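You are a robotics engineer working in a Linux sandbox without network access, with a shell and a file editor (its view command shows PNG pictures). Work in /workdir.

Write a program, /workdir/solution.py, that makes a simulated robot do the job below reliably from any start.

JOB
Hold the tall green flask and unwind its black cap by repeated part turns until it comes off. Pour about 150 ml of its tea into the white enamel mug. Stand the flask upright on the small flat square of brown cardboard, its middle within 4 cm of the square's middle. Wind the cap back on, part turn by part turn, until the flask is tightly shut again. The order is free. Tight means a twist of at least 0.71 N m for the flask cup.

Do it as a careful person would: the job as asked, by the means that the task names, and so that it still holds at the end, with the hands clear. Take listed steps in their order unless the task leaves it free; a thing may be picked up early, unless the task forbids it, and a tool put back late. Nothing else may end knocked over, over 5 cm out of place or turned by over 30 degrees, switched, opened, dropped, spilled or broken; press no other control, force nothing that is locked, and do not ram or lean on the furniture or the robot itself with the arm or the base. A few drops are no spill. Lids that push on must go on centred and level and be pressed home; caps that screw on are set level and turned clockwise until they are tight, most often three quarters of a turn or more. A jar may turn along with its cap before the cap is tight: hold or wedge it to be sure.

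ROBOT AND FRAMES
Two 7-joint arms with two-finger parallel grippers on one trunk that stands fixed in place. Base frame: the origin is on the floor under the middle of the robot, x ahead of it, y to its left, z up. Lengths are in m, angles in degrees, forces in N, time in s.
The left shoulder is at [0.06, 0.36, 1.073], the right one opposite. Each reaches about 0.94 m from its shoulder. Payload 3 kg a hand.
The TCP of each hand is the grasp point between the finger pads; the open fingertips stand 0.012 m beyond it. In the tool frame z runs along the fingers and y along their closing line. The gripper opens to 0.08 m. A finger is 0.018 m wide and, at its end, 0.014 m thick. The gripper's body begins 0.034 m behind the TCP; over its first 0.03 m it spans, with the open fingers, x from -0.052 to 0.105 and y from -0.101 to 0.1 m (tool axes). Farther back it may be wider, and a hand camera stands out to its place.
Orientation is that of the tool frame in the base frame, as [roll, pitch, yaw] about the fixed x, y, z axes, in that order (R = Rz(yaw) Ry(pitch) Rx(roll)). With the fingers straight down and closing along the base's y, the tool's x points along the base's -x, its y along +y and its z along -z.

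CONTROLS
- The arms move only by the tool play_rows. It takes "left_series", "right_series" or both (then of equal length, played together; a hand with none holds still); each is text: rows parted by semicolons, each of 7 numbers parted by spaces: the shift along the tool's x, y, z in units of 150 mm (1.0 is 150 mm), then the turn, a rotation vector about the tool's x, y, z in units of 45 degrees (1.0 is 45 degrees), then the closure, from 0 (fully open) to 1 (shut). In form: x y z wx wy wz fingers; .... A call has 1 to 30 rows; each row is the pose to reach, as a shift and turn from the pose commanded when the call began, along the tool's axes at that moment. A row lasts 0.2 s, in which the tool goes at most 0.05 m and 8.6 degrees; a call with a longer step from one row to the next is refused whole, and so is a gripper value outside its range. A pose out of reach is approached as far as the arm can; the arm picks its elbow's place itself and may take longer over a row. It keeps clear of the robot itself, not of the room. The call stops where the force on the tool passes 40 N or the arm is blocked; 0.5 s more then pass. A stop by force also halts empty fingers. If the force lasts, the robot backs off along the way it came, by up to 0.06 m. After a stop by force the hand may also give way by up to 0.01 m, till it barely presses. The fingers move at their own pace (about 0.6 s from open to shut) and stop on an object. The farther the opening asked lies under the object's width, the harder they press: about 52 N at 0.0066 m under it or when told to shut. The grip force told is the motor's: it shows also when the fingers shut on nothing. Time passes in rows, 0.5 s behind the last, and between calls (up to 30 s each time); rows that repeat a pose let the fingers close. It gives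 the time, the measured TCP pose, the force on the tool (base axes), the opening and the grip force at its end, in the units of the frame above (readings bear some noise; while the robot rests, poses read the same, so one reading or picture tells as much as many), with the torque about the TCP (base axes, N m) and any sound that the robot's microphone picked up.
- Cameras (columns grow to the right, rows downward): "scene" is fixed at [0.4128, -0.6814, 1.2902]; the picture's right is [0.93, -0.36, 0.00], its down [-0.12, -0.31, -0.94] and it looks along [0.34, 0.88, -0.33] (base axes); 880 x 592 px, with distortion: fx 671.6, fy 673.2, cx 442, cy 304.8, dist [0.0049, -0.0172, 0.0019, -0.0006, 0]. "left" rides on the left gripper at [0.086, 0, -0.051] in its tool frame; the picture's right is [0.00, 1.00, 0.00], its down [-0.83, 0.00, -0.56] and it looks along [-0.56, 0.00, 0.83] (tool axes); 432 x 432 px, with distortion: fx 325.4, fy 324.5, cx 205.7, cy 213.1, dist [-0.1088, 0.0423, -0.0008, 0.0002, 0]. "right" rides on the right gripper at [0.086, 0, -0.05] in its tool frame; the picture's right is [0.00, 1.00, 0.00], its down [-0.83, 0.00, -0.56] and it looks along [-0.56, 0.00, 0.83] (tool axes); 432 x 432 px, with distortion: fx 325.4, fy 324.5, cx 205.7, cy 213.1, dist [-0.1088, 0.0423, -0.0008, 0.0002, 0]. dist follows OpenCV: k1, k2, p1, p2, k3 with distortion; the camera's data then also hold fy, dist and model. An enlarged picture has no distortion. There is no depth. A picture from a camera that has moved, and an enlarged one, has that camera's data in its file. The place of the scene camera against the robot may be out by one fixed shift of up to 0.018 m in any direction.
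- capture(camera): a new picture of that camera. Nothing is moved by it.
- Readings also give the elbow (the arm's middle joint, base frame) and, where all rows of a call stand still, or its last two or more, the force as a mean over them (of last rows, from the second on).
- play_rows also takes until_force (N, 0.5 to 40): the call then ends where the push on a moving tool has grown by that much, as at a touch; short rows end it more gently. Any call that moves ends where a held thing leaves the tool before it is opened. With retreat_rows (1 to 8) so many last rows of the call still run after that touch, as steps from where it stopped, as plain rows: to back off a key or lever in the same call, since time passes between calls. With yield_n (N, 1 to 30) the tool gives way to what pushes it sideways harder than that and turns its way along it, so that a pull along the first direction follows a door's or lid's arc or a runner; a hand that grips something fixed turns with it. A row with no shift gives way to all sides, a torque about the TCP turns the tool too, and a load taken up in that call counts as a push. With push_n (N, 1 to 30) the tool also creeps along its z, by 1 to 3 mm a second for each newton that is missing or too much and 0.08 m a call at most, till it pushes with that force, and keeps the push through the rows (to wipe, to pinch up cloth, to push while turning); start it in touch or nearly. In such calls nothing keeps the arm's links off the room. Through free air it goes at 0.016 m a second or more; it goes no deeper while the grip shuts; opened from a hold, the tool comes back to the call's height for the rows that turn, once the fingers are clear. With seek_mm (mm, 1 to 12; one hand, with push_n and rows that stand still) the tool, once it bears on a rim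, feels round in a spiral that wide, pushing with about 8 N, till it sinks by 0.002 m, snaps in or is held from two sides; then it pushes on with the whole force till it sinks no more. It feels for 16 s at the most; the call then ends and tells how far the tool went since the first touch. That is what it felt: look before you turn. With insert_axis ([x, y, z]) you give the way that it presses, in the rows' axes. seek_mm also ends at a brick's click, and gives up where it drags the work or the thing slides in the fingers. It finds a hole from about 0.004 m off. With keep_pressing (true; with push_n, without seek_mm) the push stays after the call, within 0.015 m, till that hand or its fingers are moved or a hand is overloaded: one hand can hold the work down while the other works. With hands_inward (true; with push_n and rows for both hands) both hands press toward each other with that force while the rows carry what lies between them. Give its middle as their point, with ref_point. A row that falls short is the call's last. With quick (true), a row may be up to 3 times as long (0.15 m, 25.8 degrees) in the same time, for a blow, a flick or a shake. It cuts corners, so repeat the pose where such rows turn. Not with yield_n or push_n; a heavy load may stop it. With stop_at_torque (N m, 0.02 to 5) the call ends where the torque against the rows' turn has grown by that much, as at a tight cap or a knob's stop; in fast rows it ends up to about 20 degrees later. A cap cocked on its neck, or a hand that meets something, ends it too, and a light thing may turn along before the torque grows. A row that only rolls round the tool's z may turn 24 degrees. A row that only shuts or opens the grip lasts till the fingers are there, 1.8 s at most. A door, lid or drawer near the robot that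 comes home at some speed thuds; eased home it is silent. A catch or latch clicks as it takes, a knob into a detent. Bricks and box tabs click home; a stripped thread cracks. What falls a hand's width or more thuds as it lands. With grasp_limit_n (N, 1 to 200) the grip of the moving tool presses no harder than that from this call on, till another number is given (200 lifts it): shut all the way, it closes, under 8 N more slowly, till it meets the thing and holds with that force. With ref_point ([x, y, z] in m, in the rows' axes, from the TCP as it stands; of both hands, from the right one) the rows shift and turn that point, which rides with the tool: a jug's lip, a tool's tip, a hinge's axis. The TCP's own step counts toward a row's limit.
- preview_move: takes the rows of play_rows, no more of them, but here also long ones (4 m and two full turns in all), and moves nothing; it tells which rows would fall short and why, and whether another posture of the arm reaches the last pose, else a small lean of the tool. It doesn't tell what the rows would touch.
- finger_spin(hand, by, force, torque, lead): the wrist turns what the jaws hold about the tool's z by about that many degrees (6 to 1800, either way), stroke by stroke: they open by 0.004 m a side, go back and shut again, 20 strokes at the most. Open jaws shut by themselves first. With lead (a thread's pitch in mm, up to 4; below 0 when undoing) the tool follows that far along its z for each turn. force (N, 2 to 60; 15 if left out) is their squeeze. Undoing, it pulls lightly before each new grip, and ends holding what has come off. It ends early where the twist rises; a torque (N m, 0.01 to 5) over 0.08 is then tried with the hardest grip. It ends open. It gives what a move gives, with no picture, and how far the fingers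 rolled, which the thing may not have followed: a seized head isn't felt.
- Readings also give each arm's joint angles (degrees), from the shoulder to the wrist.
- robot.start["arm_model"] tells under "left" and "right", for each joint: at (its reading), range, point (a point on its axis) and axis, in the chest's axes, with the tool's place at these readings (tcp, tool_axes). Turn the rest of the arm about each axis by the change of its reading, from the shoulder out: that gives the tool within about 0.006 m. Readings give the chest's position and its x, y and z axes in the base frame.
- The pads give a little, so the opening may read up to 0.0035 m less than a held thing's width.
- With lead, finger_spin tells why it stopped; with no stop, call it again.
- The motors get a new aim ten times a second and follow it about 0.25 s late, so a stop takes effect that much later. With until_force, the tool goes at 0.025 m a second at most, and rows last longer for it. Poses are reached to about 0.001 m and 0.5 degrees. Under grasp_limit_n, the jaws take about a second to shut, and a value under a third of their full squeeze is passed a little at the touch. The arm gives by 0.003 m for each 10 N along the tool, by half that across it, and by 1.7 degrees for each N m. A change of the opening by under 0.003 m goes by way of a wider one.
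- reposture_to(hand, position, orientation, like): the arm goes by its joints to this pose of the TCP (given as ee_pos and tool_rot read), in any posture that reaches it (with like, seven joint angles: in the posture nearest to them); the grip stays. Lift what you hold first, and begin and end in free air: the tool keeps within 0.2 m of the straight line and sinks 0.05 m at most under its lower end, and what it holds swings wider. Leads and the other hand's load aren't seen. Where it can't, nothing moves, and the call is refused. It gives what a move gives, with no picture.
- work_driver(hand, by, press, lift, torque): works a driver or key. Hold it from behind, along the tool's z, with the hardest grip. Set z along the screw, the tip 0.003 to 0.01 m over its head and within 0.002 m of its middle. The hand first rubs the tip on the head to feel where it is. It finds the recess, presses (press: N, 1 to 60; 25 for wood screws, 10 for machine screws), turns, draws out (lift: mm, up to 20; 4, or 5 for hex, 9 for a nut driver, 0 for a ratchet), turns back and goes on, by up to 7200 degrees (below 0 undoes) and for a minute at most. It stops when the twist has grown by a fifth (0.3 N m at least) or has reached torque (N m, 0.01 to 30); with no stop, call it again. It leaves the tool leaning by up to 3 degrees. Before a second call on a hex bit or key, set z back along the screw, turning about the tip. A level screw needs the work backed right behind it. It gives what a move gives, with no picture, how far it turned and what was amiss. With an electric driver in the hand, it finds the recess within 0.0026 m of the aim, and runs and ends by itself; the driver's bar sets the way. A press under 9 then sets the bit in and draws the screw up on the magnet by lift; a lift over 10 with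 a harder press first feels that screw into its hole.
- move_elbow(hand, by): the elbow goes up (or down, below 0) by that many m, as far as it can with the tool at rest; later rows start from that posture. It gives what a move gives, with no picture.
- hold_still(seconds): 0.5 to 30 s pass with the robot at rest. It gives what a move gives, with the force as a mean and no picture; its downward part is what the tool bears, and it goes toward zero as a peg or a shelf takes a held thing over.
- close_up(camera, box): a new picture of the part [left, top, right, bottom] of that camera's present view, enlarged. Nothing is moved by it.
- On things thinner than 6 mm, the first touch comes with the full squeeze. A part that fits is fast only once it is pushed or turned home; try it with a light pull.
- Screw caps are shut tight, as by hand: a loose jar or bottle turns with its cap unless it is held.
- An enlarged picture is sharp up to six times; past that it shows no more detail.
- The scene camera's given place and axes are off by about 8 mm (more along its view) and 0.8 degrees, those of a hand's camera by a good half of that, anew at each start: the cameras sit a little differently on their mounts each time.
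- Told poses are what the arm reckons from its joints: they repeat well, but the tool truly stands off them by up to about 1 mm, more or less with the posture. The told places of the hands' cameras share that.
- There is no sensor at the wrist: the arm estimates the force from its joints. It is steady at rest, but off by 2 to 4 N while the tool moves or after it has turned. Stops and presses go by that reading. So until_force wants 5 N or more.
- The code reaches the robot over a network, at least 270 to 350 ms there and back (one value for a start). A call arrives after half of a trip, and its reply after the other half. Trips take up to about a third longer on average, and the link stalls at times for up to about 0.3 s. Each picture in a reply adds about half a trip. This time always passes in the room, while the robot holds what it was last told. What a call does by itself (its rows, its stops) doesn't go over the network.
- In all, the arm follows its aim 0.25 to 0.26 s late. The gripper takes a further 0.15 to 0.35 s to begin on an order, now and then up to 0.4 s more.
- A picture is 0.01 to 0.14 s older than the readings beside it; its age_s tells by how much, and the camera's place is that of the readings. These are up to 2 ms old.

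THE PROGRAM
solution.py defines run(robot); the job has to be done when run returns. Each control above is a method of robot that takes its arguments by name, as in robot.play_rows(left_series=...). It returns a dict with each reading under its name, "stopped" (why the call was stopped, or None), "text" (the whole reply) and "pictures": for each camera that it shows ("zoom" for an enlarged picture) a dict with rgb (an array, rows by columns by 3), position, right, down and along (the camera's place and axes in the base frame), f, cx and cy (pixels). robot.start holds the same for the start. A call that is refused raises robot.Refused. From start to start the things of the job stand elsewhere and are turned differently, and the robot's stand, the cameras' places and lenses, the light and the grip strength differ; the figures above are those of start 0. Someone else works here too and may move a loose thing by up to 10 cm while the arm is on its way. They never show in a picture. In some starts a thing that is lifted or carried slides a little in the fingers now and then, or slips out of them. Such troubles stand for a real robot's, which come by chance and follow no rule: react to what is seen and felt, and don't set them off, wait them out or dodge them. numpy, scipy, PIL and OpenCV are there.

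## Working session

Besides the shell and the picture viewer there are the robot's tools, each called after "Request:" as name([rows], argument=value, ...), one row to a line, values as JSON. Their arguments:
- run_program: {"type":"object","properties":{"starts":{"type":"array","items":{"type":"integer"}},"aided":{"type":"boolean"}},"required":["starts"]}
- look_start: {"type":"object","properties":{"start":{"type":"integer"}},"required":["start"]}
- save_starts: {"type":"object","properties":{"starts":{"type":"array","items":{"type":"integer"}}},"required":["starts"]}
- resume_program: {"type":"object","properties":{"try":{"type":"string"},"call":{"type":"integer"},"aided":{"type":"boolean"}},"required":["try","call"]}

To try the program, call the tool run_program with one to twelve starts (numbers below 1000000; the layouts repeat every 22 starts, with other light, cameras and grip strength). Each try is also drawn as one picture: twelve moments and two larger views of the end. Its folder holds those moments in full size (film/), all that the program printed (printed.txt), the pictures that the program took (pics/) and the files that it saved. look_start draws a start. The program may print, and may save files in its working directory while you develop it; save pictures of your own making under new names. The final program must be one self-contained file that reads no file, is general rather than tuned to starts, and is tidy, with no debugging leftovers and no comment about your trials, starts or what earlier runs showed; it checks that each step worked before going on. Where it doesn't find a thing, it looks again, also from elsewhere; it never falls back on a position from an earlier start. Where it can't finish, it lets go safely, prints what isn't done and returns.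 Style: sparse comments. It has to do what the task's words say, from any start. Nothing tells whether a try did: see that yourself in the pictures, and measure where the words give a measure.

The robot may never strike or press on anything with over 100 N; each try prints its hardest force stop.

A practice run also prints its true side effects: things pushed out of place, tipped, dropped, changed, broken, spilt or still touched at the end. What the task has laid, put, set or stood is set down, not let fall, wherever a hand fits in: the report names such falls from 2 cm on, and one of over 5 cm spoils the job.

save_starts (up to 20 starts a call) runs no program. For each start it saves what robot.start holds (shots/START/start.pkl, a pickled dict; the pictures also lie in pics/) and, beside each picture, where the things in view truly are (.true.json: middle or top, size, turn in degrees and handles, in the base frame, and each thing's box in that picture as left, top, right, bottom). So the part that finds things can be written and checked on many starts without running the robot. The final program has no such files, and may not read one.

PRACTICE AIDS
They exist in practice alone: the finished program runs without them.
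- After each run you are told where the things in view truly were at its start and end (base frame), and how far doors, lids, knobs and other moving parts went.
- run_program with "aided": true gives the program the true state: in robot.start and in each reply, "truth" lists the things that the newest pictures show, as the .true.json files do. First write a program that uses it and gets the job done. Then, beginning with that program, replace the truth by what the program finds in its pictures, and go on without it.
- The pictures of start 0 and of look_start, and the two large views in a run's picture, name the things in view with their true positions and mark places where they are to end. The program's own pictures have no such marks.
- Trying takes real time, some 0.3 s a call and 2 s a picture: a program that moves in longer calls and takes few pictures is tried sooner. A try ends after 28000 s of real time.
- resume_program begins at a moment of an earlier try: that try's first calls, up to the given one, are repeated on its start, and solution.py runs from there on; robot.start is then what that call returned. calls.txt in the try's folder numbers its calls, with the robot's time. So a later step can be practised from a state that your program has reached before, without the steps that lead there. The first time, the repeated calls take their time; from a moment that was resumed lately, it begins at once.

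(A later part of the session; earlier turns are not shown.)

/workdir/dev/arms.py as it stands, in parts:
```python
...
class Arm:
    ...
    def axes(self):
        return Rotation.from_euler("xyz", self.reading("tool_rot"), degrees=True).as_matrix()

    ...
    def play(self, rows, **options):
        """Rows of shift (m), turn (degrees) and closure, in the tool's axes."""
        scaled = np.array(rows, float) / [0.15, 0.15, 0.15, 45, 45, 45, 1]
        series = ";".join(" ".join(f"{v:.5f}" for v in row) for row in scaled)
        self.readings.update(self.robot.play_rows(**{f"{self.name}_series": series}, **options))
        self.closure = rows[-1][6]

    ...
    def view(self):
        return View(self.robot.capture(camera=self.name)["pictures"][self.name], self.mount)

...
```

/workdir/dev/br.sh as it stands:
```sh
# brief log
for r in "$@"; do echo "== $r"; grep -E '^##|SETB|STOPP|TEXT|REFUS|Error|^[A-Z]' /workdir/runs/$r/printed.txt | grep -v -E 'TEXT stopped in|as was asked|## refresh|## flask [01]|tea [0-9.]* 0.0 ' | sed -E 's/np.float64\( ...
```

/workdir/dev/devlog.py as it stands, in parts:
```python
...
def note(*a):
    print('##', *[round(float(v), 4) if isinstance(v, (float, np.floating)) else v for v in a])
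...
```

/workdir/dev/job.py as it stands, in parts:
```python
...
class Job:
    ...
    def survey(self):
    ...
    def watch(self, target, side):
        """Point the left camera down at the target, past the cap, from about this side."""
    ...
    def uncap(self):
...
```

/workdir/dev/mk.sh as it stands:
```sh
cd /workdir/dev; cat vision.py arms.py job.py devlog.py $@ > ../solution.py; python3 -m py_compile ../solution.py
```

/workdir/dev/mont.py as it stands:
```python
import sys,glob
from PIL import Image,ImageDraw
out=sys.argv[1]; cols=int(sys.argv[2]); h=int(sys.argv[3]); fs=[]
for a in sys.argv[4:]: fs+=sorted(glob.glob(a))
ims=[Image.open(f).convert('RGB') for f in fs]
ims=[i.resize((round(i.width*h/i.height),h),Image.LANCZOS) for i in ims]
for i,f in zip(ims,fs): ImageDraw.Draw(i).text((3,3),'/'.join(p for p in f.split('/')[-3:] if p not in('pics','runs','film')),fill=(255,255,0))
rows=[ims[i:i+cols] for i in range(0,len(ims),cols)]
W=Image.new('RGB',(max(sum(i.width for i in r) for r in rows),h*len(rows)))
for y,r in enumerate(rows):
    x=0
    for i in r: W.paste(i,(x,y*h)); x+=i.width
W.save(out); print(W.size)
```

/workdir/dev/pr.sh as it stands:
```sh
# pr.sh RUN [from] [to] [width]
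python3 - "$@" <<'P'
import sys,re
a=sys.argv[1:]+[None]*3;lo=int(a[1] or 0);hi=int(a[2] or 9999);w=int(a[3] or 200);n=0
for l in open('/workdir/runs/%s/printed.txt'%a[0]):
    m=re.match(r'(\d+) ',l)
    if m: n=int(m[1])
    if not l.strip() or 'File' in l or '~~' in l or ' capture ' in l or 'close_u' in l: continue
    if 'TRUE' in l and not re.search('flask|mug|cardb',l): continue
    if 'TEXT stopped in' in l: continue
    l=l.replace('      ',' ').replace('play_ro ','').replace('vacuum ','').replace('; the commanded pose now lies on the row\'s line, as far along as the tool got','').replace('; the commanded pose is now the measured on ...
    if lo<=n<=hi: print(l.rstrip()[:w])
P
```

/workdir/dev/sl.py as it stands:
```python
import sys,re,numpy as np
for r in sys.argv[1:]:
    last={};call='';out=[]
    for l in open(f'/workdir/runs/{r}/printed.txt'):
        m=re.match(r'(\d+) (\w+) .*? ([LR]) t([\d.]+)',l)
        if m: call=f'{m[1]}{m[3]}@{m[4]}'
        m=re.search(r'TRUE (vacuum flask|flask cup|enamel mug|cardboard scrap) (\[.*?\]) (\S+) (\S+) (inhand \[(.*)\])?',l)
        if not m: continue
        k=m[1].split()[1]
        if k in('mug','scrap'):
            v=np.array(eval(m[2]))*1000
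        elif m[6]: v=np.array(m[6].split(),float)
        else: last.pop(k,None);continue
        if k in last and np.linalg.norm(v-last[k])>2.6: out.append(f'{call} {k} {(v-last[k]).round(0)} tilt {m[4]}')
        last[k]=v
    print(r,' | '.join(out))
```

Request:
run_program(starts=[2,3,5,7,8,10,12,13,14,15,18,19], aided=true)

```text
start 2: the program ran to its end; ended at 199 s after 118 calls; force stops 0; side effects: none; picture: runs/018_start2/film.png
truly, at the start (base frame, m): vacuum flask middle [0.837, -0.026, 0.926], turned -177.0 degrees; enamel mug middle [0.813, -0.135, 0.841], turned 0.0 degrees; cardboard scrap middle [0.665, -0.103, 0.802], turned 130.0 degrees; flask cup middle [0.837, -0.026, 1.032], turned -177.0 degrees; kitchen scale tare button middle [0.674, 0.325, 0.819], slid to -0.0 (shut 0.0, open 0.002); open plastic bag middle [0.777, 0.167, 0.824]
truly, at the end (base frame, m): vacuum flask middle [0.665, -0.103, 0.93], turned -173.0 degrees; enamel mug middle [0.813, -0.135, 0.841], turned 0.0 degrees; cardboard scrap middle [0.67, -0.103, 0.802], turned 130.0 degrees; flask cup middle [0.665, -0.103, 1.036], turned -125.0 degrees; grey tongue panel middle [0.699, -0.24, 0.801], its own corners [[0.77, -0.266, 0.801], [0.77, -0.214, 0.801], [0.641, -0.206, 0.801], [0.641, -0.274, 0.801]], 100% lying open; grey tongue panel middle [0.7, -0.335, 0.801], its own corners [[0.772, -0.354, 0.801], [0.767, -0.302, 0.801], [0.638, -0.308, 0.801], [0.645, -0.375, 0.801]], 100% lying open; lot card middle [0.86, -0.2, 0.8], turned -90.0 degrees; kitchen scale tare button middle [0.674, 0.325, 0.819], slid to -0.0 (shut 0.0, open 0.002); open plastic bag middle [0.777, 0.167, 0.824]; right top drawer middle [0.785, -0.38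, 0.664], slid to 0.0 (shut 0.0, open 0.33); rubber stamp middle [0.98, -0.245, 0.839], turned -90.0 degrees; ink pad middle [0.96, -0.36, 0.808], turned 0.0 degrees
truly, parts that move: kitchen scale tare button slides from 0 (shut) to 2 (open) mm: -0 at the start, -0 to -0 on the way, -0 at the end; middle top drawer slides from 0 (shut) to 330 (open) mm: 0 at the start, 0 to 0 on the way, 0 at the end; right top drawer slides from 0 (shut) to 330 (open) mm: 0 at the start, 0 to 0 on the way, 0 at the end

start 3: the program ran to its end; ended at 191 s after 119 calls; force stops 0; side effects: none; picture: runs/018_start3/film.png
truly, at the start (base frame, m): vacuum flask middle [0.854, 0.015, 0.926], turned -96.0 degrees; enamel mug middle [0.863, -0.135, 0.841], turned 0.0 degrees; cardboard scrap middle [0.695, -0.079, 0.802], turned 151.0 degrees; flask cup middle [0.854, 0.015, 1.032], turned -96.0 degrees; kitchen scale tare button middle [0.724, 0.325, 0.819], slid to -0.0 (shut 0.0, open 0.002); open plastic bag middle [0.827, 0.167, 0.824]
truly, at the end (base frame, m): vacuum flask middle [0.694, -0.08, 0.93], turned -95.0 degrees; enamel mug middle [0.863, -0.135, 0.841], turned 0.0 degrees; cardboard scrap middle [0.695, -0.079, 0.802], turned 151.0 degrees; flask cup middle [0.694, -0.08, 1.036], turned -45.0 degrees; grey tongue panel middle [0.749, -0.24, 0.801], its own corners [[0.82, -0.266, 0.801], [0.82, -0.214, 0.801], [0.691, -0.206, 0.801], [0.691, -0.274, 0.801]], 100% lying open; grey tongue panel middle [0.75, -0.335, 0.801], its own corners [[0.822, -0.354, 0.801], [0.817, -0.302, 0.801], [0.688, -0.308, 0.801], [0.695, -0.375, 0.801]], 100% lying open; grey tongue panel middle [0.75, -0.43, 0.801], its own corners [[0.824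, -0.441, 0.801], [0.813, -0.39, 0.801], [0.685, -0.41, 0.801], [0.699, -0.475, 0.801]], 100% lying open; lot card middle [0.91, -0.2, 0.8], turned -90.0 degrees; kitchen scale tare button middle [0.724, 0.325, 0.819], slid to -0.0 (shut 0.0, open 0.002); open plastic bag middle [0.827, 0.167, 0.824]; right top drawer middle [0.835, -0.38, 0.664], slid to 0.0 (shut 0.0, open 0.33); rubber stamp middle [1.03, -0.245, 0.839], turned -90.0 degrees
truly, parts that move: kitchen scale tare button slides from 0 (shut) to 2 (open) mm: -0 at the start, -0 to -0 on the way, -0 at the end; middle top drawer slides from 0 (shut) to 330 (open) mm: 0 at the start, 0 to 0 on the way, 0 at the end; right top drawer slides from 0 (shut) to 330 (open) mm: 0 at the start, 0 to 0 on the way, 0 at the end

start 5: the program ran to its end; ended at 184 s after 117 calls; force stops 0; side effects: none; picture: runs/018_start5/film.png
truly, at the start (base frame, m): vacuum flask middle [0.749, -0.032, 0.926], turned -79.0 degrees; enamel mug middle [0.763, -0.185, 0.841], turned 0.0 degrees; cardboard scrap middle [0.624, -0.145, 0.802], turned 42.0 degrees; flask cup middle [0.749, -0.032, 1.032], turned -80.0 degrees; grey tongue panel middle [0.649, -0.29, 0.801], its own corners [[0.72, -0.316, 0.801], [0.72, -0.264, 0.801], [0.591, -0.256, 0.801], [0.591, -0.324, 0.801]], 100% lying open; grey tongue panel middle [0.65, -0.385, 0.801], its own corners [[0.722, -0.404, 0.801], [0.717, -0.352, 0.801], [0.588, -0.358, 0.801], [0.595, -0.425, 0.801]], 100% lying open; grey tongue panel middle [0.65, -0.48, 0.801], its own corners [[0.724, -0.491, 0.801], [0.713, -0.44, 0.801], [0.585, -0.46, 0.801], [0.599, -0.525, 0.801]], 100% lying open; lot card middle [0.81, -0.25, 0.8],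 turned -90.0 degrees
truly, at the end (base frame, m): vacuum flask middle [0.624, -0.145, 0.93], turned -72.0 degrees; enamel mug middle [0.763, -0.185, 0.841], turned 0.0 degrees; cardboard scrap middle [0.628, -0.147, 0.802], turned 42.0 degrees; flask cup middle [0.624, -0.145, 1.036], turned -32.0 degrees; grey tongue panel middle [0.649, -0.29, 0.801], its own corners [[0.72, -0.316, 0.801], [0.72, -0.264, 0.801], [0.591, -0.256, 0.801], [0.591, -0.324, 0.801]], 100% lying open; grey tongue panel middle [0.65, -0.385, 0.801], its own corners [[0.722, -0.404, 0.801], [0.717, -0.352, 0.801], [0.588, -0.358, 0.801], [0.595, -0.425, 0.801]], 100% lying open; lot card middle [0.81, -0.25, 0.8], turned -90.0 degrees; kitchen scale tare button middle [0.624, 0.275, 0.819], slid to -0.0 (shut 0.0, open 0.002); open plastic bag middle [0.727, 0.117, 0.824]; right top drawer middle [0.735, -0.43, 0.664], slid to 0.0 (shut 0.0, open 0.33); rubber stamp middle [0.93, -0.295, 0.839], turned -90.0 degrees; ink pad middle [0.91, -0.41, 0.808], turned 0.0 degrees; kitchen scale middle [0.71, 0.33, 0.809], turned -90.0 degrees
truly, parts that move: middle top drawer slides from 0 (shut) to 330 (open) mm: 0 at the start, 0 to 0 on the way, 0 at the end; right top drawer slides from 0 (shut) to 330 (open) mm: 0 at the start, 0 to 0 on the way, 0 at the end; kitchen scale tare button slides from 0 (shut) to 2 (open) mm: -0 at the start, -0 to -0 on the way, -0 at the end

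start 7: the program ran to its end; ended at 66 s after 33 calls; force stops 0; side effects: flask is still touched; picture: runs/018_start7/film.png
truly, at the start (base frame, m): vacuum flask middle [0.735, -0.023, 0.926], turned 74.0 degrees; enamel mug middle [0.763, -0.135, 0.841], turned 0.0 degrees; cardboard scrap middle [0.612, -0.034, 0.802], turned 88.0 degrees; flask cup middle [0.735, -0.023, 1.032], turned 73.0 degrees
truly, at the end (base frame, m): vacuum flask middle [0.611, -0.032, 0.93], turned 79.0 degrees; enamel mug middle [0.763, -0.135, 0.841], turned 0.0 degrees; cardboard scrap middle [0.612, -0.032, 0.802], turned 88.0 degrees; flask cup middle [0.612, -0.033, 1.04], turned 119.0 degrees; open plastic bag middle [0.727, 0.167, 0.824]; lot card middle [0.81, -0.2, 0.8], turned -90.0 degrees; middle top drawer middle [0.734, 0.04, 0.664], slid to 0.0 (shut 0.0, open 0.33); kitchen scale tare button middle [0.624, 0.325, 0.819], slid to -0.0 (shut 0.0, open 0.002); rubber stamp middle [0.93, -0.245, 0.839], turned -90.0 degrees; grey tongue panel middle [0.65, -0.43, 0.801], its own corners [[0.724, -0.441, 0.801], [0.713, -0.39, 0.801], [0.585, -0.41, 0.801], [0.599, -0.475, 0.801]], 100% lying open; clipboard middle [1.02, -0.04, 0.809], turned 0.0 degrees; marker pen middle [0.95, 0.2, 0.809], turned 80.0 degrees
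truly, parts that move: middle top drawer slides from 0 (shut) to 330 (open) mm: 0 at the start, 0 to 0 on the way, 0 at the end; kitchen scale tare button slides from 0 (shut) to 2 (open) mm: -0 at the start, -0 to -0 on the way, -0 at the end

start 8: the program ran to its end; ended at 201 s after 128 calls; force stops 0; side effects: none; picture: runs/018_start8/film.png
truly, at the start (base frame, m): vacuum flask middle [0.774, -0.071, 0.926], turned -76.0 degrees; enamel mug middle [0.763, -0.185, 0.841], turned 0.0 degrees; cardboard scrap middle [0.608, -0.143, 0.802], turned 23.0 degrees; flask cup middle [0.774, -0.071, 1.032], turned -76.0 degrees
truly, at the end (base frame, m): vacuum flask middle [0.61, -0.141, 0.93], turned -72.0 degrees; enamel mug middle [0.763, -0.185, 0.841], turned 0.0 degrees; cardboard scrap middle [0.612, -0.143, 0.802], turned 23.0 degrees; flask cup middle [0.61, -0.141, 1.036], turned -29.0 degrees; grey tongue panel middle [0.649, -0.29, 0.801], its own corners [[0.72, -0.316, 0.801], [0.72, -0.264, 0.801], [0.591, -0.256, 0.801], [0.591, -0.324, 0.801]], 100% lying open; grey tongue panel middle [0.65, -0.385, 0.801], its own corners [[0.722, -0.404, 0.801], [0.717, -0.352, 0.801], [0.588, -0.358, 0.801], [0.595, -0.425, 0.801]], 100% lying open; lot card middle [0.81, -0.25, 0.8], turned -90.0 degrees; kitchen scale tare button middle [0.624, 0.275, 0.819], slid to -0.0 (shut 0.0, open 0.002); open plastic bag middle [0.727, 0.117, 0.824]; right top drawer middle [0.735, -0.43, 0.664], slid to 0.0 (shut 0.0, open 0.33); rubber stamp middle [0.93, -0.295, 0.839], turned -90.0 degrees
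truly, parts that move: middle top drawer slides from 0 (shut) to 330 (open) mm: 0 at the start, 0 to 0 on the way, 0 at the end; right top drawer slides from 0 (shut) to 330 (open) mm: 0 at the start, 0 to 0 on the way, 0 at the end; kitchen scale tare button slides from 0 (shut) to 2 (open) mm: -0 at the start, -0 to -0 on the way, -0 at the end

start 10: the program ran to its end; ended at 185 s after 115 calls; force stops 0; side effects: none; picture: runs/018_start10/film.png
truly, at the start (base frame, m): vacuum flask middle [0.779, -0.022, 0.926], turned -38.0 degrees; enamel mug middle [0.813, -0.135, 0.841], turned 0.0 degrees; cardboard scrap middle [0.654, -0.049, 0.802], turned -16.0 degrees; flask cup middle [0.779, -0.022, 1.032], turned -38.0 degrees; kitchen scale tare button middle [0.674, 0.325, 0.819], slid to -0.0 (shut 0.0, open 0.002)
truly, at the end (base frame, m): vacuum flask middle [0.66, -0.048, 0.93], turned -41.0 degrees; enamel mug middle [0.813, -0.135, 0.841], turned 0.0 degrees; cardboard scrap middle [0.655, -0.051, 0.802], turned -16.0 degrees; flask cup middle [0.66, -0.048, 1.036], turned 10.0 degrees; grey tongue panel middle [0.699, -0.24, 0.801], its own corners [[0.77, -0.266, 0.801], [0.77, -0.214, 0.801], [0.641, -0.206, 0.801], [0.641, -0.274, 0.801]], 100% lying open; grey tongue panel middle [0.7, -0.335, 0.801], its own corners [[0.772, -0.354, 0.801], [0.767, -0.302, 0.801], [0.638, -0.308, 0.801], [0.645, -0.375, 0.801]], 100% lying open; grey tongue panel middle [0.7, -0.43, 0.801], its own corners [[0.774, -0.441, 0.801], [0.763, -0.39, 0.801], [0.635, -0.41, 0.801], [0.649, -0.475, 0.801]], 100% lying open; lot card middle [0.86, -0.2, 0.8], turned -90.0 degrees; kitchen scale tare button middle [0.674, 0.325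, 0.819], slid to -0.0 (shut 0.0, open 0.002); open plastic bag middle [0.777, 0.167, 0.824]; right top drawer middle [0.785, -0.38, 0.664], slid to 0.0 (shut 0.0, open 0.33); middle top drawer middle [0.784, 0.04, 0.664], slid to 0.0 (shut 0.0, open 0.33)
truly, parts that move: kitchen scale tare button slides from 0 (shut) to 2 (open) mm: -0 at the start, -0 to -0 on the way, -0 at the end; middle top drawer slides from 0 (shut) to 330 (open) mm: 0 at the start, 0 to 0 on the way, 0 at the end; right top drawer slides from 0 (shut) to 330 (open) mm: 0 at the start, 0 to 0 on the way, 0 at the end

start 12: the program ran to its end; ended at 206 s after 123 calls; force stops 0; side effects: none; picture: runs/018_start12/film.png
truly, at the start (base frame, m): vacuum flask middle [0.729, -0.058, 0.926], turned -15.0 degrees; enamel mug middle [0.763, -0.185, 0.841], turned 0.0 degrees; cardboard scrap middle [0.591, -0.118, 0.802], turned -116.0 degrees; flask cup middle [0.729, -0.058, 1.032], turned -15.0 degrees; kitchen scale tare button middle [0.624, 0.275, 0.819], slid to -0.0 (shut 0.0, open 0.002); open plastic bag middle [0.727, 0.117, 0.824]; kitchen scale middle [0.71, 0.33, 0.809], turned -90.0 degrees
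truly, at the end (base frame, m): vacuum flask middle [0.59, -0.119, 0.93], turned -17.0 degrees; enamel mug middle [0.763, -0.185, 0.841], turned 0.0 degrees; cardboard scrap middle [0.592, -0.116, 0.802], turned -116.0 degrees; flask cup middle [0.59, -0.119, 1.036], turned 30.0 degrees; grey tongue panel middle [0.649, -0.29, 0.801], its own corners [[0.72, -0.316, 0.801], [0.72, -0.264, 0.801], [0.591, -0.256, 0.801], [0.591, -0.324, 0.801]], 100% lying open; grey tongue panel middle [0.65, -0.385, 0.801], its own corners [[0.722, -0.404, 0.801], [0.717, -0.352, 0.801], [0.588, -0.358, 0.801], [0.595, -0.425, 0.801]], 100% lying open; lot card middle [0.81, -0.25, 0.8], turned -90.0 degrees; kitchen scale tare button middle [0.624, 0.275, 0.819], slid to -0.0 (shut 0.0, open 0.002); open plastic bag middle [0.727, 0.117, 0.824]; right top drawer middle [0.735, -0.43, 0.664], slid to 0.0 (shut 0.0, open 0.33)
truly, parts that move: kitchen scale tare button slides from 0 (shut) to 2 (open) mm: -0 at the start, -0 to -0 on the way, -0 at the end; middle top drawer slides from 0 (shut) to 330 (open) mm: 0 at the start, 0 to 0 on the way, 0 at the end; right top drawer slides from 0 (shut) to 330 (open) mm: 0 at the start, 0 to 0 on the way, 0 at the end

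start 13: the program ran to its end; ended at 232 s after 135 calls; force stops 0; side effects: none; picture: runs/018_start13/film.png
truly, at the start (base frame, m): vacuum flask middle [0.812, 0.014, 0.926], turned 161.0 degrees; enamel mug middle [0.813, -0.135, 0.841], turned 0.0 degrees; cardboard scrap middle [0.652, -0.106, 0.802], turned -2.0 degrees; flask cup middle [0.812, 0.014, 1.032], turned 161.0 degrees; grey tongue panel middle [0.699, -0.24, 0.801], its own corners [[0.77, -0.266, 0.801], [0.77, -0.214, 0.801], [0.641, -0.206, 0.801], [0.641, -0.274, 0.801]], 100% lying open; grey tongue panel middle [0.7, -0.335, 0.801], its own corners [[0.772, -0.354, 0.801], [0.767, -0.302, 0.801], [0.638, -0.308, 0.801], [0.645, -0.375, 0.801]], 100% lying open; grey tongue panel middle [0.7, -0.43, 0.801], its own corners [[0.774, -0.441, 0.801], [0.763, -0.39, 0.801], [0.635, -0.41, 0.801], [0.649, -0.475, 0.801]], 100% lying open
truly, at the end (base frame, m): vacuum flask middle [0.646, -0.103, 0.93], turned 160.0 degrees; enamel mug middle [0.813, -0.135, 0.841], turned 0.0 degrees; cardboard scrap middle [0.654, -0.105, 0.802], turned -2.0 degrees; flask cup middle [0.646, -0.103, 1.036], turned -159.0 degrees; grey tongue panel middle [0.699, -0.24, 0.801], its own corners [[0.77, -0.266, 0.801], [0.77, -0.214, 0.801], [0.641, -0.206, 0.801], [0.641, -0.274, 0.801]], 100% lying open; grey tongue panel middle [0.7, -0.335, 0.801], its own corners [[0.772, -0.354, 0.801], [0.767, -0.302, 0.801], [0.638, -0.308, 0.801], [0.645, -0.375, 0.801]], 100% lying open; grey tongue panel middle [0.7, -0.43, 0.801], its own corners [[0.774, -0.441, 0.801], [0.763, -0.39, 0.801], [0.635, -0.41, 0.801], [0.649, -0.475, 0.801]], 100% lying open; lot card middle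 [0.86, -0.2, 0.8], turned -90.0 degrees; kitchen scale tare button middle [0.674, 0.325, 0.819], slid to -0.0 (shut 0.0, open 0.002); open plastic bag middle [0.777, 0.167, 0.824]; right top drawer middle [0.785, -0.38, 0.664], slid to 0.0 (shut 0.0, open 0.33)
truly, parts that move: middle top drawer slides from 0 (shut) to 330 (open) mm: 0 at the start, 0 to 0 on the way, 0 at the end; right top drawer slides from 0 (shut) to 330 (open) mm: 0 at the start, 0 to 0 on the way, 0 at the end; kitchen scale tare button slides from 0 (shut) to 2 (open) mm: -0 at the start, -0 to -0 on the way, -0 at the end

start 14: the program ran to its end; ended at 188 s after 119 calls; force stops 0; side effects: none; picture: runs/018_start14/film.png
truly, at the start (base frame, m): vacuum flask middle [0.777, -0.134, 0.926], turned 77.0 degrees; enamel mug middle [0.763, -0.235, 0.841], turned 0.0 degrees; cardboard scrap middle [0.628, -0.139, 0.802], turned -139.0 degrees; flask cup middle [0.777, -0.134, 1.032], turned 76.0 degrees; grey tongue panel middle [0.649, -0.34, 0.801], its own corners [[0.72, -0.366, 0.801], [0.72, -0.314, 0.801], [0.591, -0.306, 0.801], [0.591, -0.374, 0.801]], 100% lying open; grey tongue panel middle [0.65, -0.435, 0.801], its own corners [[0.722, -0.454, 0.801], [0.717, -0.402, 0.801], [0.588, -0.408, 0.801], [0.595, -0.475, 0.801]], 100% lying open
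truly, at the end (base frame, m): vacuum flask middle [0.628, -0.138, 0.93], turned 82.0 degrees; enamel mug middle [0.763, -0.235, 0.841], turned 0.0 degrees; cardboard scrap middle [0.638, -0.144, 0.802], turned -138.0 degrees; flask cup middle [0.628, -0.138, 1.036], turned 128.0 degrees; grey tongue panel middle [0.649, -0.34, 0.801], its own corners [[0.72, -0.366, 0.801], [0.72, -0.314, 0.801], [0.591, -0.306, 0.801], [0.591, -0.374, 0.801]], 100% lying open; grey tongue panel middle [0.65, -0.435, 0.801], its own corners [[0.722, -0.454, 0.801], [0.717, -0.402, 0.801], [0.588, -0.408, 0.801], [0.595, -0.475, 0.801]], 100% lying open; lot card middle [0.81, -0.3, 0.8], turned -90.0 degrees; grey tongue panel middle [0.65, -0.53, 0.801], its own corners [[0.724, -0.541, 0.801], [0.713, -0.49, 0.801], [0.585, -0.51, 0.801], [0.599, -0.575, 0.801]], 100% lying open; kitchen scale tare button middle [0.624, 0.225, 0.819], slid to -0.0 (shut 0.0, open 0.002); open plastic bag middle [0.727, 0.067, 0.824]; kitchen scale middle [0.71, 0.28, 0.809], turned -90.0 degrees; middle top drawer middle [0.734, -0.06, 0.664], slid to 0.0 (shut 0.0, open 0.33); right top drawer middle [0.735, -0.48, 0.664], slid to 0.0 (shut 0.0, open 0.33)
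truly, parts that move: middle top drawer slides from 0 (shut) to 330 (open) mm: 0 at the start, 0 to 0 on the way, 0 at the end; right top drawer slides from 0 (shut) to 330 (open) mm: 0 at the start, 0 to 0 on the way, 0 at the end; kitchen scale tare button slides from 0 (shut) to 2 (open) mm: -0 at the start, -0 to -0 on the way, -0 at the end

start 15: the program ran to its end; ended at 197 s after 123 calls; force stops 0; side effects: none; picture: runs/018_start15/film.png
truly, at the start (base frame, m): vacuum flask middle [0.765, -0.033, 0.926], turned 17.0 degrees; enamel mug middle [0.763, -0.185, 0.841], turned 0.0 degrees; cardboard scrap middle [0.645, -0.177, 0.802], turned 85.0 degrees; flask cup middle [0.765, -0.033, 1.032], turned 17.0 degrees; grey tongue panel middle [0.649, -0.29, 0.801], its own corners [[0.72, -0.316, 0.801], [0.72, -0.264, 0.801], [0.591, -0.256, 0.801], [0.591, -0.324, 0.801]], 100% lying open; grey tongue panel middle [0.65, -0.385, 0.801], its own corners [[0.722, -0.404, 0.801], [0.717, -0.352, 0.801], [0.588, -0.358, 0.801], [0.595, -0.425, 0.801]], 100% lying open; kitchen scale tare button middle [0.624, 0.275, 0.819], slid to -0.0 (shut 0.0, open 0.002)
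truly, at the end (base frame, m): vacuum flask middle [0.648, -0.18, 0.93], turned 1.0 degrees; enamel mug middle [0.763, -0.185, 0.841], turned 0.0 degrees; cardboard scrap middle [0.647, -0.176, 0.802], turned 85.0 degrees; flask cup middle [0.648, -0.18, 1.036], turned 46.0 degrees; grey tongue panel middle [0.649, -0.29, 0.801], its own corners [[0.72, -0.316, 0.801], [0.72, -0.264, 0.801], [0.591, -0.256, 0.801], [0.591, -0.324, 0.801]], 100% lying open; grey tongue panel middle [0.65, -0.385, 0.801], its own corners [[0.722, -0.404, 0.801], [0.717, -0.352, 0.801], [0.588, -0.358, 0.801], [0.595, -0.425, 0.801]], 100% lying open; grey tongue panel middle [0.65, -0.48, 0.801], its own corners [[0.724, -0.491, 0.801], [0.713, -0.44, 0.801], [0.585, -0.46, 0.801], [0.599, -0.525, 0.801]], 100% lying open; lot card middle [0.81, -0.25, 0.8], turned -90.0 degrees; open plastic bag middle [0.727, 0.117, 0.824]; kitchen scale tare button middle [0.624, 0.275, 0.819], slid to -0.0 (shut 0.0, open 0.002); rubber stamp middle [0.93, -0.295, 0.839], turned -90.0 degrees; kitchen scale middle [0.71, 0.33, 0.809], turned -90.0 degrees
truly, parts that move: kitchen scale tare button slides from 0 (shut) to 2 (open) mm: -0 at the start, -0 to -0 on the way, -0 at the end; middle top drawer slides from 0 (shut) to 330 (open) mm: 0 at the start, 0 to 0 on the way, 0 at the end

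start 18: the program ran to its end; ended at 186 s after 120 calls; force stops 0; side effects: none; picture: runs/018_start18/film.png
truly, at the start (base frame, m): vacuum flask middle [0.646, -0.049, 0.926], turned -2.0 degrees; enamel mug middle [0.763, -0.185, 0.841], turned 0.0 degrees; cardboard scrap middle [0.604, -0.191, 0.802], turned -99.0 degrees; flask cup middle [0.646, -0.049, 1.032], turned -2.0 degrees; kitchen scale tare button middle [0.624, 0.275, 0.819], slid to -0.0 (shut 0.0, open 0.002); open plastic bag middle [0.727, 0.117, 0.824]; grey tongue panel middle [0.649, -0.29, 0.801], its own corners [[0.72, -0.316, 0.801], [0.72, -0.264, 0.801], [0.591, -0.256, 0.801], [0.591, -0.324, 0.801]], 100% lying open
truly, at the end (base frame, m): vacuum flask middle [0.605, -0.195, 0.93], turned -10.0 degrees; enamel mug middle [0.763, -0.185, 0.841], turned 0.0 degrees; cardboard scrap middle [0.607, -0.191, 0.802], turned -99.0 degrees; flask cup middle [0.605, -0.195, 1.036], turned 35.0 degrees; grey tongue panel middle [0.649, -0.29, 0.801], its own corners [[0.72, -0.316, 0.801], [0.72, -0.264, 0.801], [0.591, -0.256, 0.801], [0.591, -0.324, 0.801]], 100% lying open; grey tongue panel middle [0.65, -0.385, 0.801], its own corners [[0.722, -0.404, 0.801], [0.717, -0.352, 0.801], [0.588, -0.358, 0.801], [0.595, -0.425, 0.801]], 100% lying open; grey tongue panel middle [0.65, -0.48, 0.801], its own corners [[0.724, -0.491, 0.801], [0.713, -0.44, 0.801], [0.585, -0.46, 0.801], [0.599, -0.525, 0.801]], 100% lying open; lot card middle [0.81, -0.25, 0.8], turned -90.0 degrees; open plastic bag middle [0.727, 0.117, 0.824]; kitchen scale tare button middle [0.624, 0.275, 0.819], slid to -0.0 (shut 0.0, open 0.002); right top drawer middle [0.735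, -0.43, 0.664], slid to 0.0 (shut 0.0, open 0.33); rubber stamp middle [0.93, -0.295, 0.839], turned -90.0 degrees
truly, parts that move: kitchen scale tare button slides from 0 (shut) to 2 (open) mm: -0 at the start, -0 to -0 on the way, -0 at the end; middle top drawer slides from 0 (shut) to 330 (open) mm: 0 at the start, 0 to 0 on the way, 0 at the end; right top drawer slides from 0 (shut) to 330 (open) mm: 0 at the start, 0 to 0 on the way, 0 at the end

start 19: the program ran to its end; ended at 90 s after 68 calls; force stops 0; side effects: flask is still touched; flask/cap is still touched; picture: runs/018_start19/film.png
truly, at the start (base frame, m): vacuum flask middle [0.608, -0.135, 0.926], turned -72.0 degrees; enamel mug middle [0.763, -0.135, 0.841], turned 0.0 degrees; cardboard scrap middle [0.695, 0.013, 0.802], turned -166.0 degrees; flask cup middle [0.608, -0.135, 1.032], turned -72.0 degrees
truly, at the end (base frame, m): vacuum flask middle [0.689, 0.009, 0.931], turned -64.0 degrees; enamel mug middle [0.763, -0.135, 0.841], turned 0.0 degrees; cardboard scrap middle [0.695, 0.013, 0.802], turned -166.0 degrees; flask cup middle [0.692, 0.098, 1.152], turned -135.0 degrees; open plastic bag middle [0.727, 0.167, 0.824]; lot card middle [0.81, -0.2, 0.8], turned -90.0 degrees; grey tongue panel middle [0.649, -0.24, 0.801], its own corners [[0.72, -0.266, 0.801], [0.72, -0.214, 0.801], [0.591, -0.206, 0.801], [0.591, -0.274, 0.801]], 100% lying open; middle top drawer middle [0.734, 0.04, 0.664], slid to 0.0 (shut 0.0, open 0.33); kitchen scale tare button middle [0.624, 0.325, 0.819], slid to -0.0 (shut 0.0, open 0.002); marker pen middle [0.95, 0.2, 0.809], turned 80.0 degrees; clipboard middle [1.02, -0.04, 0.809], turned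 0.0 degrees; rubber stamp middle [0.93, -0.245, 0.839], turned -90.0 degrees; grey tongue panel middle [0.65, -0.335, 0.801], its own corners [[0.722, -0.354, 0.801], [0.717, -0.302, 0.801], [0.588, -0.308, 0.801], [0.595, -0.375, 0.801]], 100% lying open; kitchen scale middle [0.71, 0.38, 0.809], turned -90.0 degrees
truly, parts that move: right top drawer slides from 0 (shut) to 330 (open) mm: 0 at the start, 0 to 0 on the way, 0 at the end; middle top drawer slides from 0 (shut) to 330 (open) mm: 0 at the start, 0 to 0 on the way, 0 at the end; kitchen scale tare button slides from 0 (shut) to 2 (open) mm: -0 at the start, -0 to -0 on the way, -0 at the end
```

```bash
cd /workdir; cat > dev/sm.sh <<'P'
# one line per run
for d in $(ls -d /workdir/runs/$1_* | sort -t t -k3 -n); do f=$d/printed.txt; echo "$(basename $d): $(grep -o 'about [0-9]*' $f | tr '\n' ' ') tw $(grep '## tw' $f | tail -1 | cut -c7-) x$(grep -c '## tw' $f) seated $(grep '## seated' $f | cut -c11- | tr '\n' ' ') $(grep -E 'SETBACK|REFUS|Error|heard|left the tool|Not done' $f | sed 's/^ *//' | cut -c1-70 | uniq -c | sed 's/^ *//' | tr '\n' '|')"; done
P
sh dev/sm.sh 018; python3 dev/sl.py $(ls runs | grep -E '^018'); sh dev/pr.sh 018_start7 27 33 200; W=70 sh dev/br.sh 018_start19 | tail -1 | cut -c1-500; grep -h '## end' runs/018*/printed.txt | awk '{print $NF}' | tr '\n' ' '
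```

```text
018_start2: about 159  tw 1.22 x3 seated 0.0477  
018_start3: about 150  tw 1.17 x6 seated -0.0003  
018_start5: about 147  tw 1.26 x4 seated -0.0003  
018_start7:  tw  x0 seated  1 STOPPED stopped in row 3 (left hand): the held thing left the tool; th|1 TEXT stopped in row 3 (left hand): the held thing left the tool; the c|1 SETBACK the left arm stopped short (stopped in row 3 (left hand): the |
018_start8: about 150  tw 1.28 x6 seated -0.0008  
018_start10: about 150  tw 1.16 x9 seated -0.0009  
018_start12: about 150  tw 1.17 x8 seated -0.0013  
018_start13: about 162  tw 1.22 x5 seated 0.0476  1 SETBACK the flask slid in the fingers|
018_start14: about 140  tw 1.17 x8 seated -0.0005  
018_start15: about 150  tw 1.18 x12 seated -0.001  
018_start18: about 150  tw 1.18 x5 seated -0.0003  
018_start19:  tw  x0 seated  4 SETBACK the mug is not to be seen|
018_start10 
018_start12 
018_start13 10R@17.8 flask [-17.   3.  20.] tilt 14 | 60R@104.2 flask [-4.  0.  0.] tilt 69
018_start14 93L@146.3 cup [2. 1. 2.] tilt 5
018_start15 
018_start18 
018_start19 
018_start2 
018_start3 
018_start5 
018_start7 30L@63.1 cup [-0. -1. 59.] tilt 0
018_start8 41R@78.5 flask [-7.  0.  1.] tilt 65 | 76R@108.6 flask [-9. -0. -0.] tilt 1
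27  L t54.5 [0.6117,-0.0328,1.0478] [179.6,-0.1,105.3] F[-1.7,0.0,-10.9] T[0.3,-0.27,-0.13] gap 0.0732 51 q[25,24,12,89,-6,67,-36] | R F[0.1,-1.4,1.6] T[-0.18,-0.1,0.08] 0.0732
 TRUE flask [0.611, -0.033, 0.932] 79.0 0 inhand [-20.6  -0.2   4.7]
 TRUE flask cup [0.612, -0.033, 1.041] 39.0 0 inhand [-0.3  0.2  6.8]
## pull 0.0016
28  L t58.6 [0.6119,-0.0329,1.0473] [179.6,-0.1,105.7] F[-1.9,-0.2,-0.4] T[0.06,-0.14,-0.14] gap 0.0732 51 q[25,24,13,89,-6,67,-35] | R F[0.8,-2.2,-4.5] T[-0.04,-0.14,0.0] 0.0732
 TRUE flask [0.611, -0.033, 0.93] 79.0 0 inhand [-21.2  -0.5   4.7]
 TRUE cardboard scrap [0.612, -0.032, 0.802] 88.0 0
 TRUE flask cup [0.612, -0.033, 1.04] 119.0 0 inhand [-0.1  0.   7.3]
29  L t59.8 [0.6122,-0.0329,1.0517] [179.6,0.0,105.5] F[-1.6,-0.8,-1.8] T[0.12,-0.18,-0.11] gap 0.0732 51 q[25,24,13,89,-6,67,-36] | R F[0.0,-1.5,-4.1] T[-0.09,-0.2,-0.15] 0.0732
 TRUE flask [0.611, -0.032, 0.93] 79.0 0 inhand [-21.2  -0.7   5.4]
 TRUE flask cup [0.612, -0.033, 1.044] 118.0 0 inhand [-0.  -0.3  7.7]
## pull 0.0044
30 {'until_force': 15} L t63.1 [0.6112,-0.0325,1.1067] [179.5,0.1,105.5] F[-0.6,-1.0,0.4] T[0.05,-0.08,0.04] gap 0.0000 37 q[25,23,14,83,-6,74,-36] | R F[0.1,-1.4,-5.5] T[0.02,-0.09,-0.03] 0.0732
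 STOPPED stopped in row 3 (left hand): the held thing left the tool
 TRUE flask cup [0.611, -0.033, 1.04] 119.0 0 inhand [-0.3 -0.9 66.7]
SETBACK the left arm stopped short (stopped in row 3 (left hand): the held thing left the tool)
31  L t64.8 [0.6116,-0.0324,1.1067] [179.5,0.1,105.5] F[-1.3,-0.2,-0.3] T[0.02,-0.12,0.01] gap 0.0800 0 q[25,23,14,83,-6,75,-36] | R F[0.1,-1.4,-6.0] T[-0.01,-0.16,0.03] 0.0732
 TRUE flask cup [0.612, -0.033, 1.04] 119.0 0
STEP pour [ 0.6079 -0.1337 0.8 ] [ 0.744 -0.136 0.879] [0.688 0.01 0.8|held [44.3 -0.9 6.6] 0.74 0.35|mug None [0.46]|mug None [0.46]|mug None [0.46]|mug None [0.46]|SETBACK the mug is not to be seen|held [44.3 -0.7 6.6] 0.74 0.35|mug None [0.46]|mug None [0.46]|mug None [0.46]|mug None [0.46]|SETBACK the mug is not to be seen|held [44.3 -0.8 6.6] 0.74 0.35|mug None [0.46]|mug None [0.46]|mug None [0.46]|mug None [0.46]|SETBACK the mug is not to be seen|held [44.3 -0.8 6.5] 0.76 0.35|mug None [0
0.2012 0.167 0.1633 0.1388 0.2851 0.2993 0.1105 0.1938 0.094 0.1229 
```

```bash
cd /workdir; rm -f pics/a.png; P=runs/018_start19/pics; Q=runs/018_start13/pics; python3 dev/mont.py pics/a.png 4 300 $(ls $P/*_left.png | tail -1) $(ls $Q/*_right.png | sed -n '5,6p;8p'); sh dev/pr.sh 018_start13 8 17 150 | grep -v cup
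cd dev; cat > x2.py <<'P'


def _run(robot):
    job = Job(robot); job.survey(); job.uncap()
    left = job.left
    k = int(abs(robot.start['left_ee_pos'][0]) * 1e4 + abs(robot.start['left_ee_pos'][1]) * 1e4) % 5
    way = job.right.axes[:, 2] @ left.axes
    note('DROP ROW', k)
    left.play([[*(way * 0.018 * i), 0, 0, 0, int(i < k)] for i in range(0, k + 4)])
    job.right.readings.update(robot.hold_still(seconds=3))
    robot.capture(camera='scene')
    spot = job.station + 0.1 * job.right.axes[:, 2]
    job.watch(spot, 140); left.view()
    job.watch(spot, 90); left.view()
P
sh mk.sh x2.py
```

```text
(1200, 300)
8  R t14.6 [0.809,0.0084,0.9468] [-12.7,-90.0,-107.9] F[-3.0,1.7,1.8] T[-0.08,0.75,0.38] gap 0.0718 63 q[9,52,16,80,122,49,31]
 TRUE flask [0.812, 0.014, 0.927] 161.0 0 inhand [-19.8  -0.3   6.3]
## held [45.7 -0.2  5.4] 0.83 0.24
10  R t17.8 [0.7471,-0.024,0.9666] [79.9,-88.9,160.0] F[2.7,-0.2,3.9] T[-0.31,0.17,0.28] gap 0.0720 61 q[3,39,18,100,124,54,25]
 TRUE flask [0.763, -0.003, 0.93] 157.0 14 inhand [-36.7   2.5  26. ]
## held [16.8 -1.4  9.8] 0.53 0.01
SETBACK the flask slid in the fingers
## held [16.9 -1.4  9.8] 0.53 0.01
13 {'until_force': 8} R t20.8 [0.7497,-0.0244,0.9671] [-111.3,-89.2,-8.5] F[0.3,-0.6,-2.1] T[-0.17,-0.19,-0.18] gap 0.0718 62 q[3,39,18,100,124,53,28]
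 TRUE flask [0.765, -0.003, 0.93] 157.0 13 inhand [-36.9   3.1  26.4]
14  R t22.1 [0.7496,-0.0245,0.9678] [-95.5,-88.8,-24.3] F[0.0,-0.2,1.1] T[-0.11,0.04,0.02] gap 0.0800 0 q[3,39,18,100,124,54,28]
 TRUE flask [0.783, 0.009, 0.929] 158.0 5
15  R t24.6 [0.707,-0.0979,0.9683] [-95.9,-88.8,-23.9] F[1.6,-0.7,-0.8] T[0.07,-0.07,0.31] gap 0.0800 0 q[-4,30,17,114,121,62,26]
 TRUE flask [0.785, 0.02, 0.926] 158.0 0
## flask 1 (array([0.7855, 0.022 , 0.8   ]), array([-0.,  0.,  1.])) (array([-0.3, -0.8]), np.float64(0.8958333333333334))
## refresh None [0.34] None 0.0005
17  R t26.6 [0.7203,-0.0966,0.9866] [156.1,-89.9,85.0] F[-2.7,0.0,0.2] T[-0.04,0.02,-0.23] gap 0.0800 0 q[-3,30,16,111,119,60,29]
```

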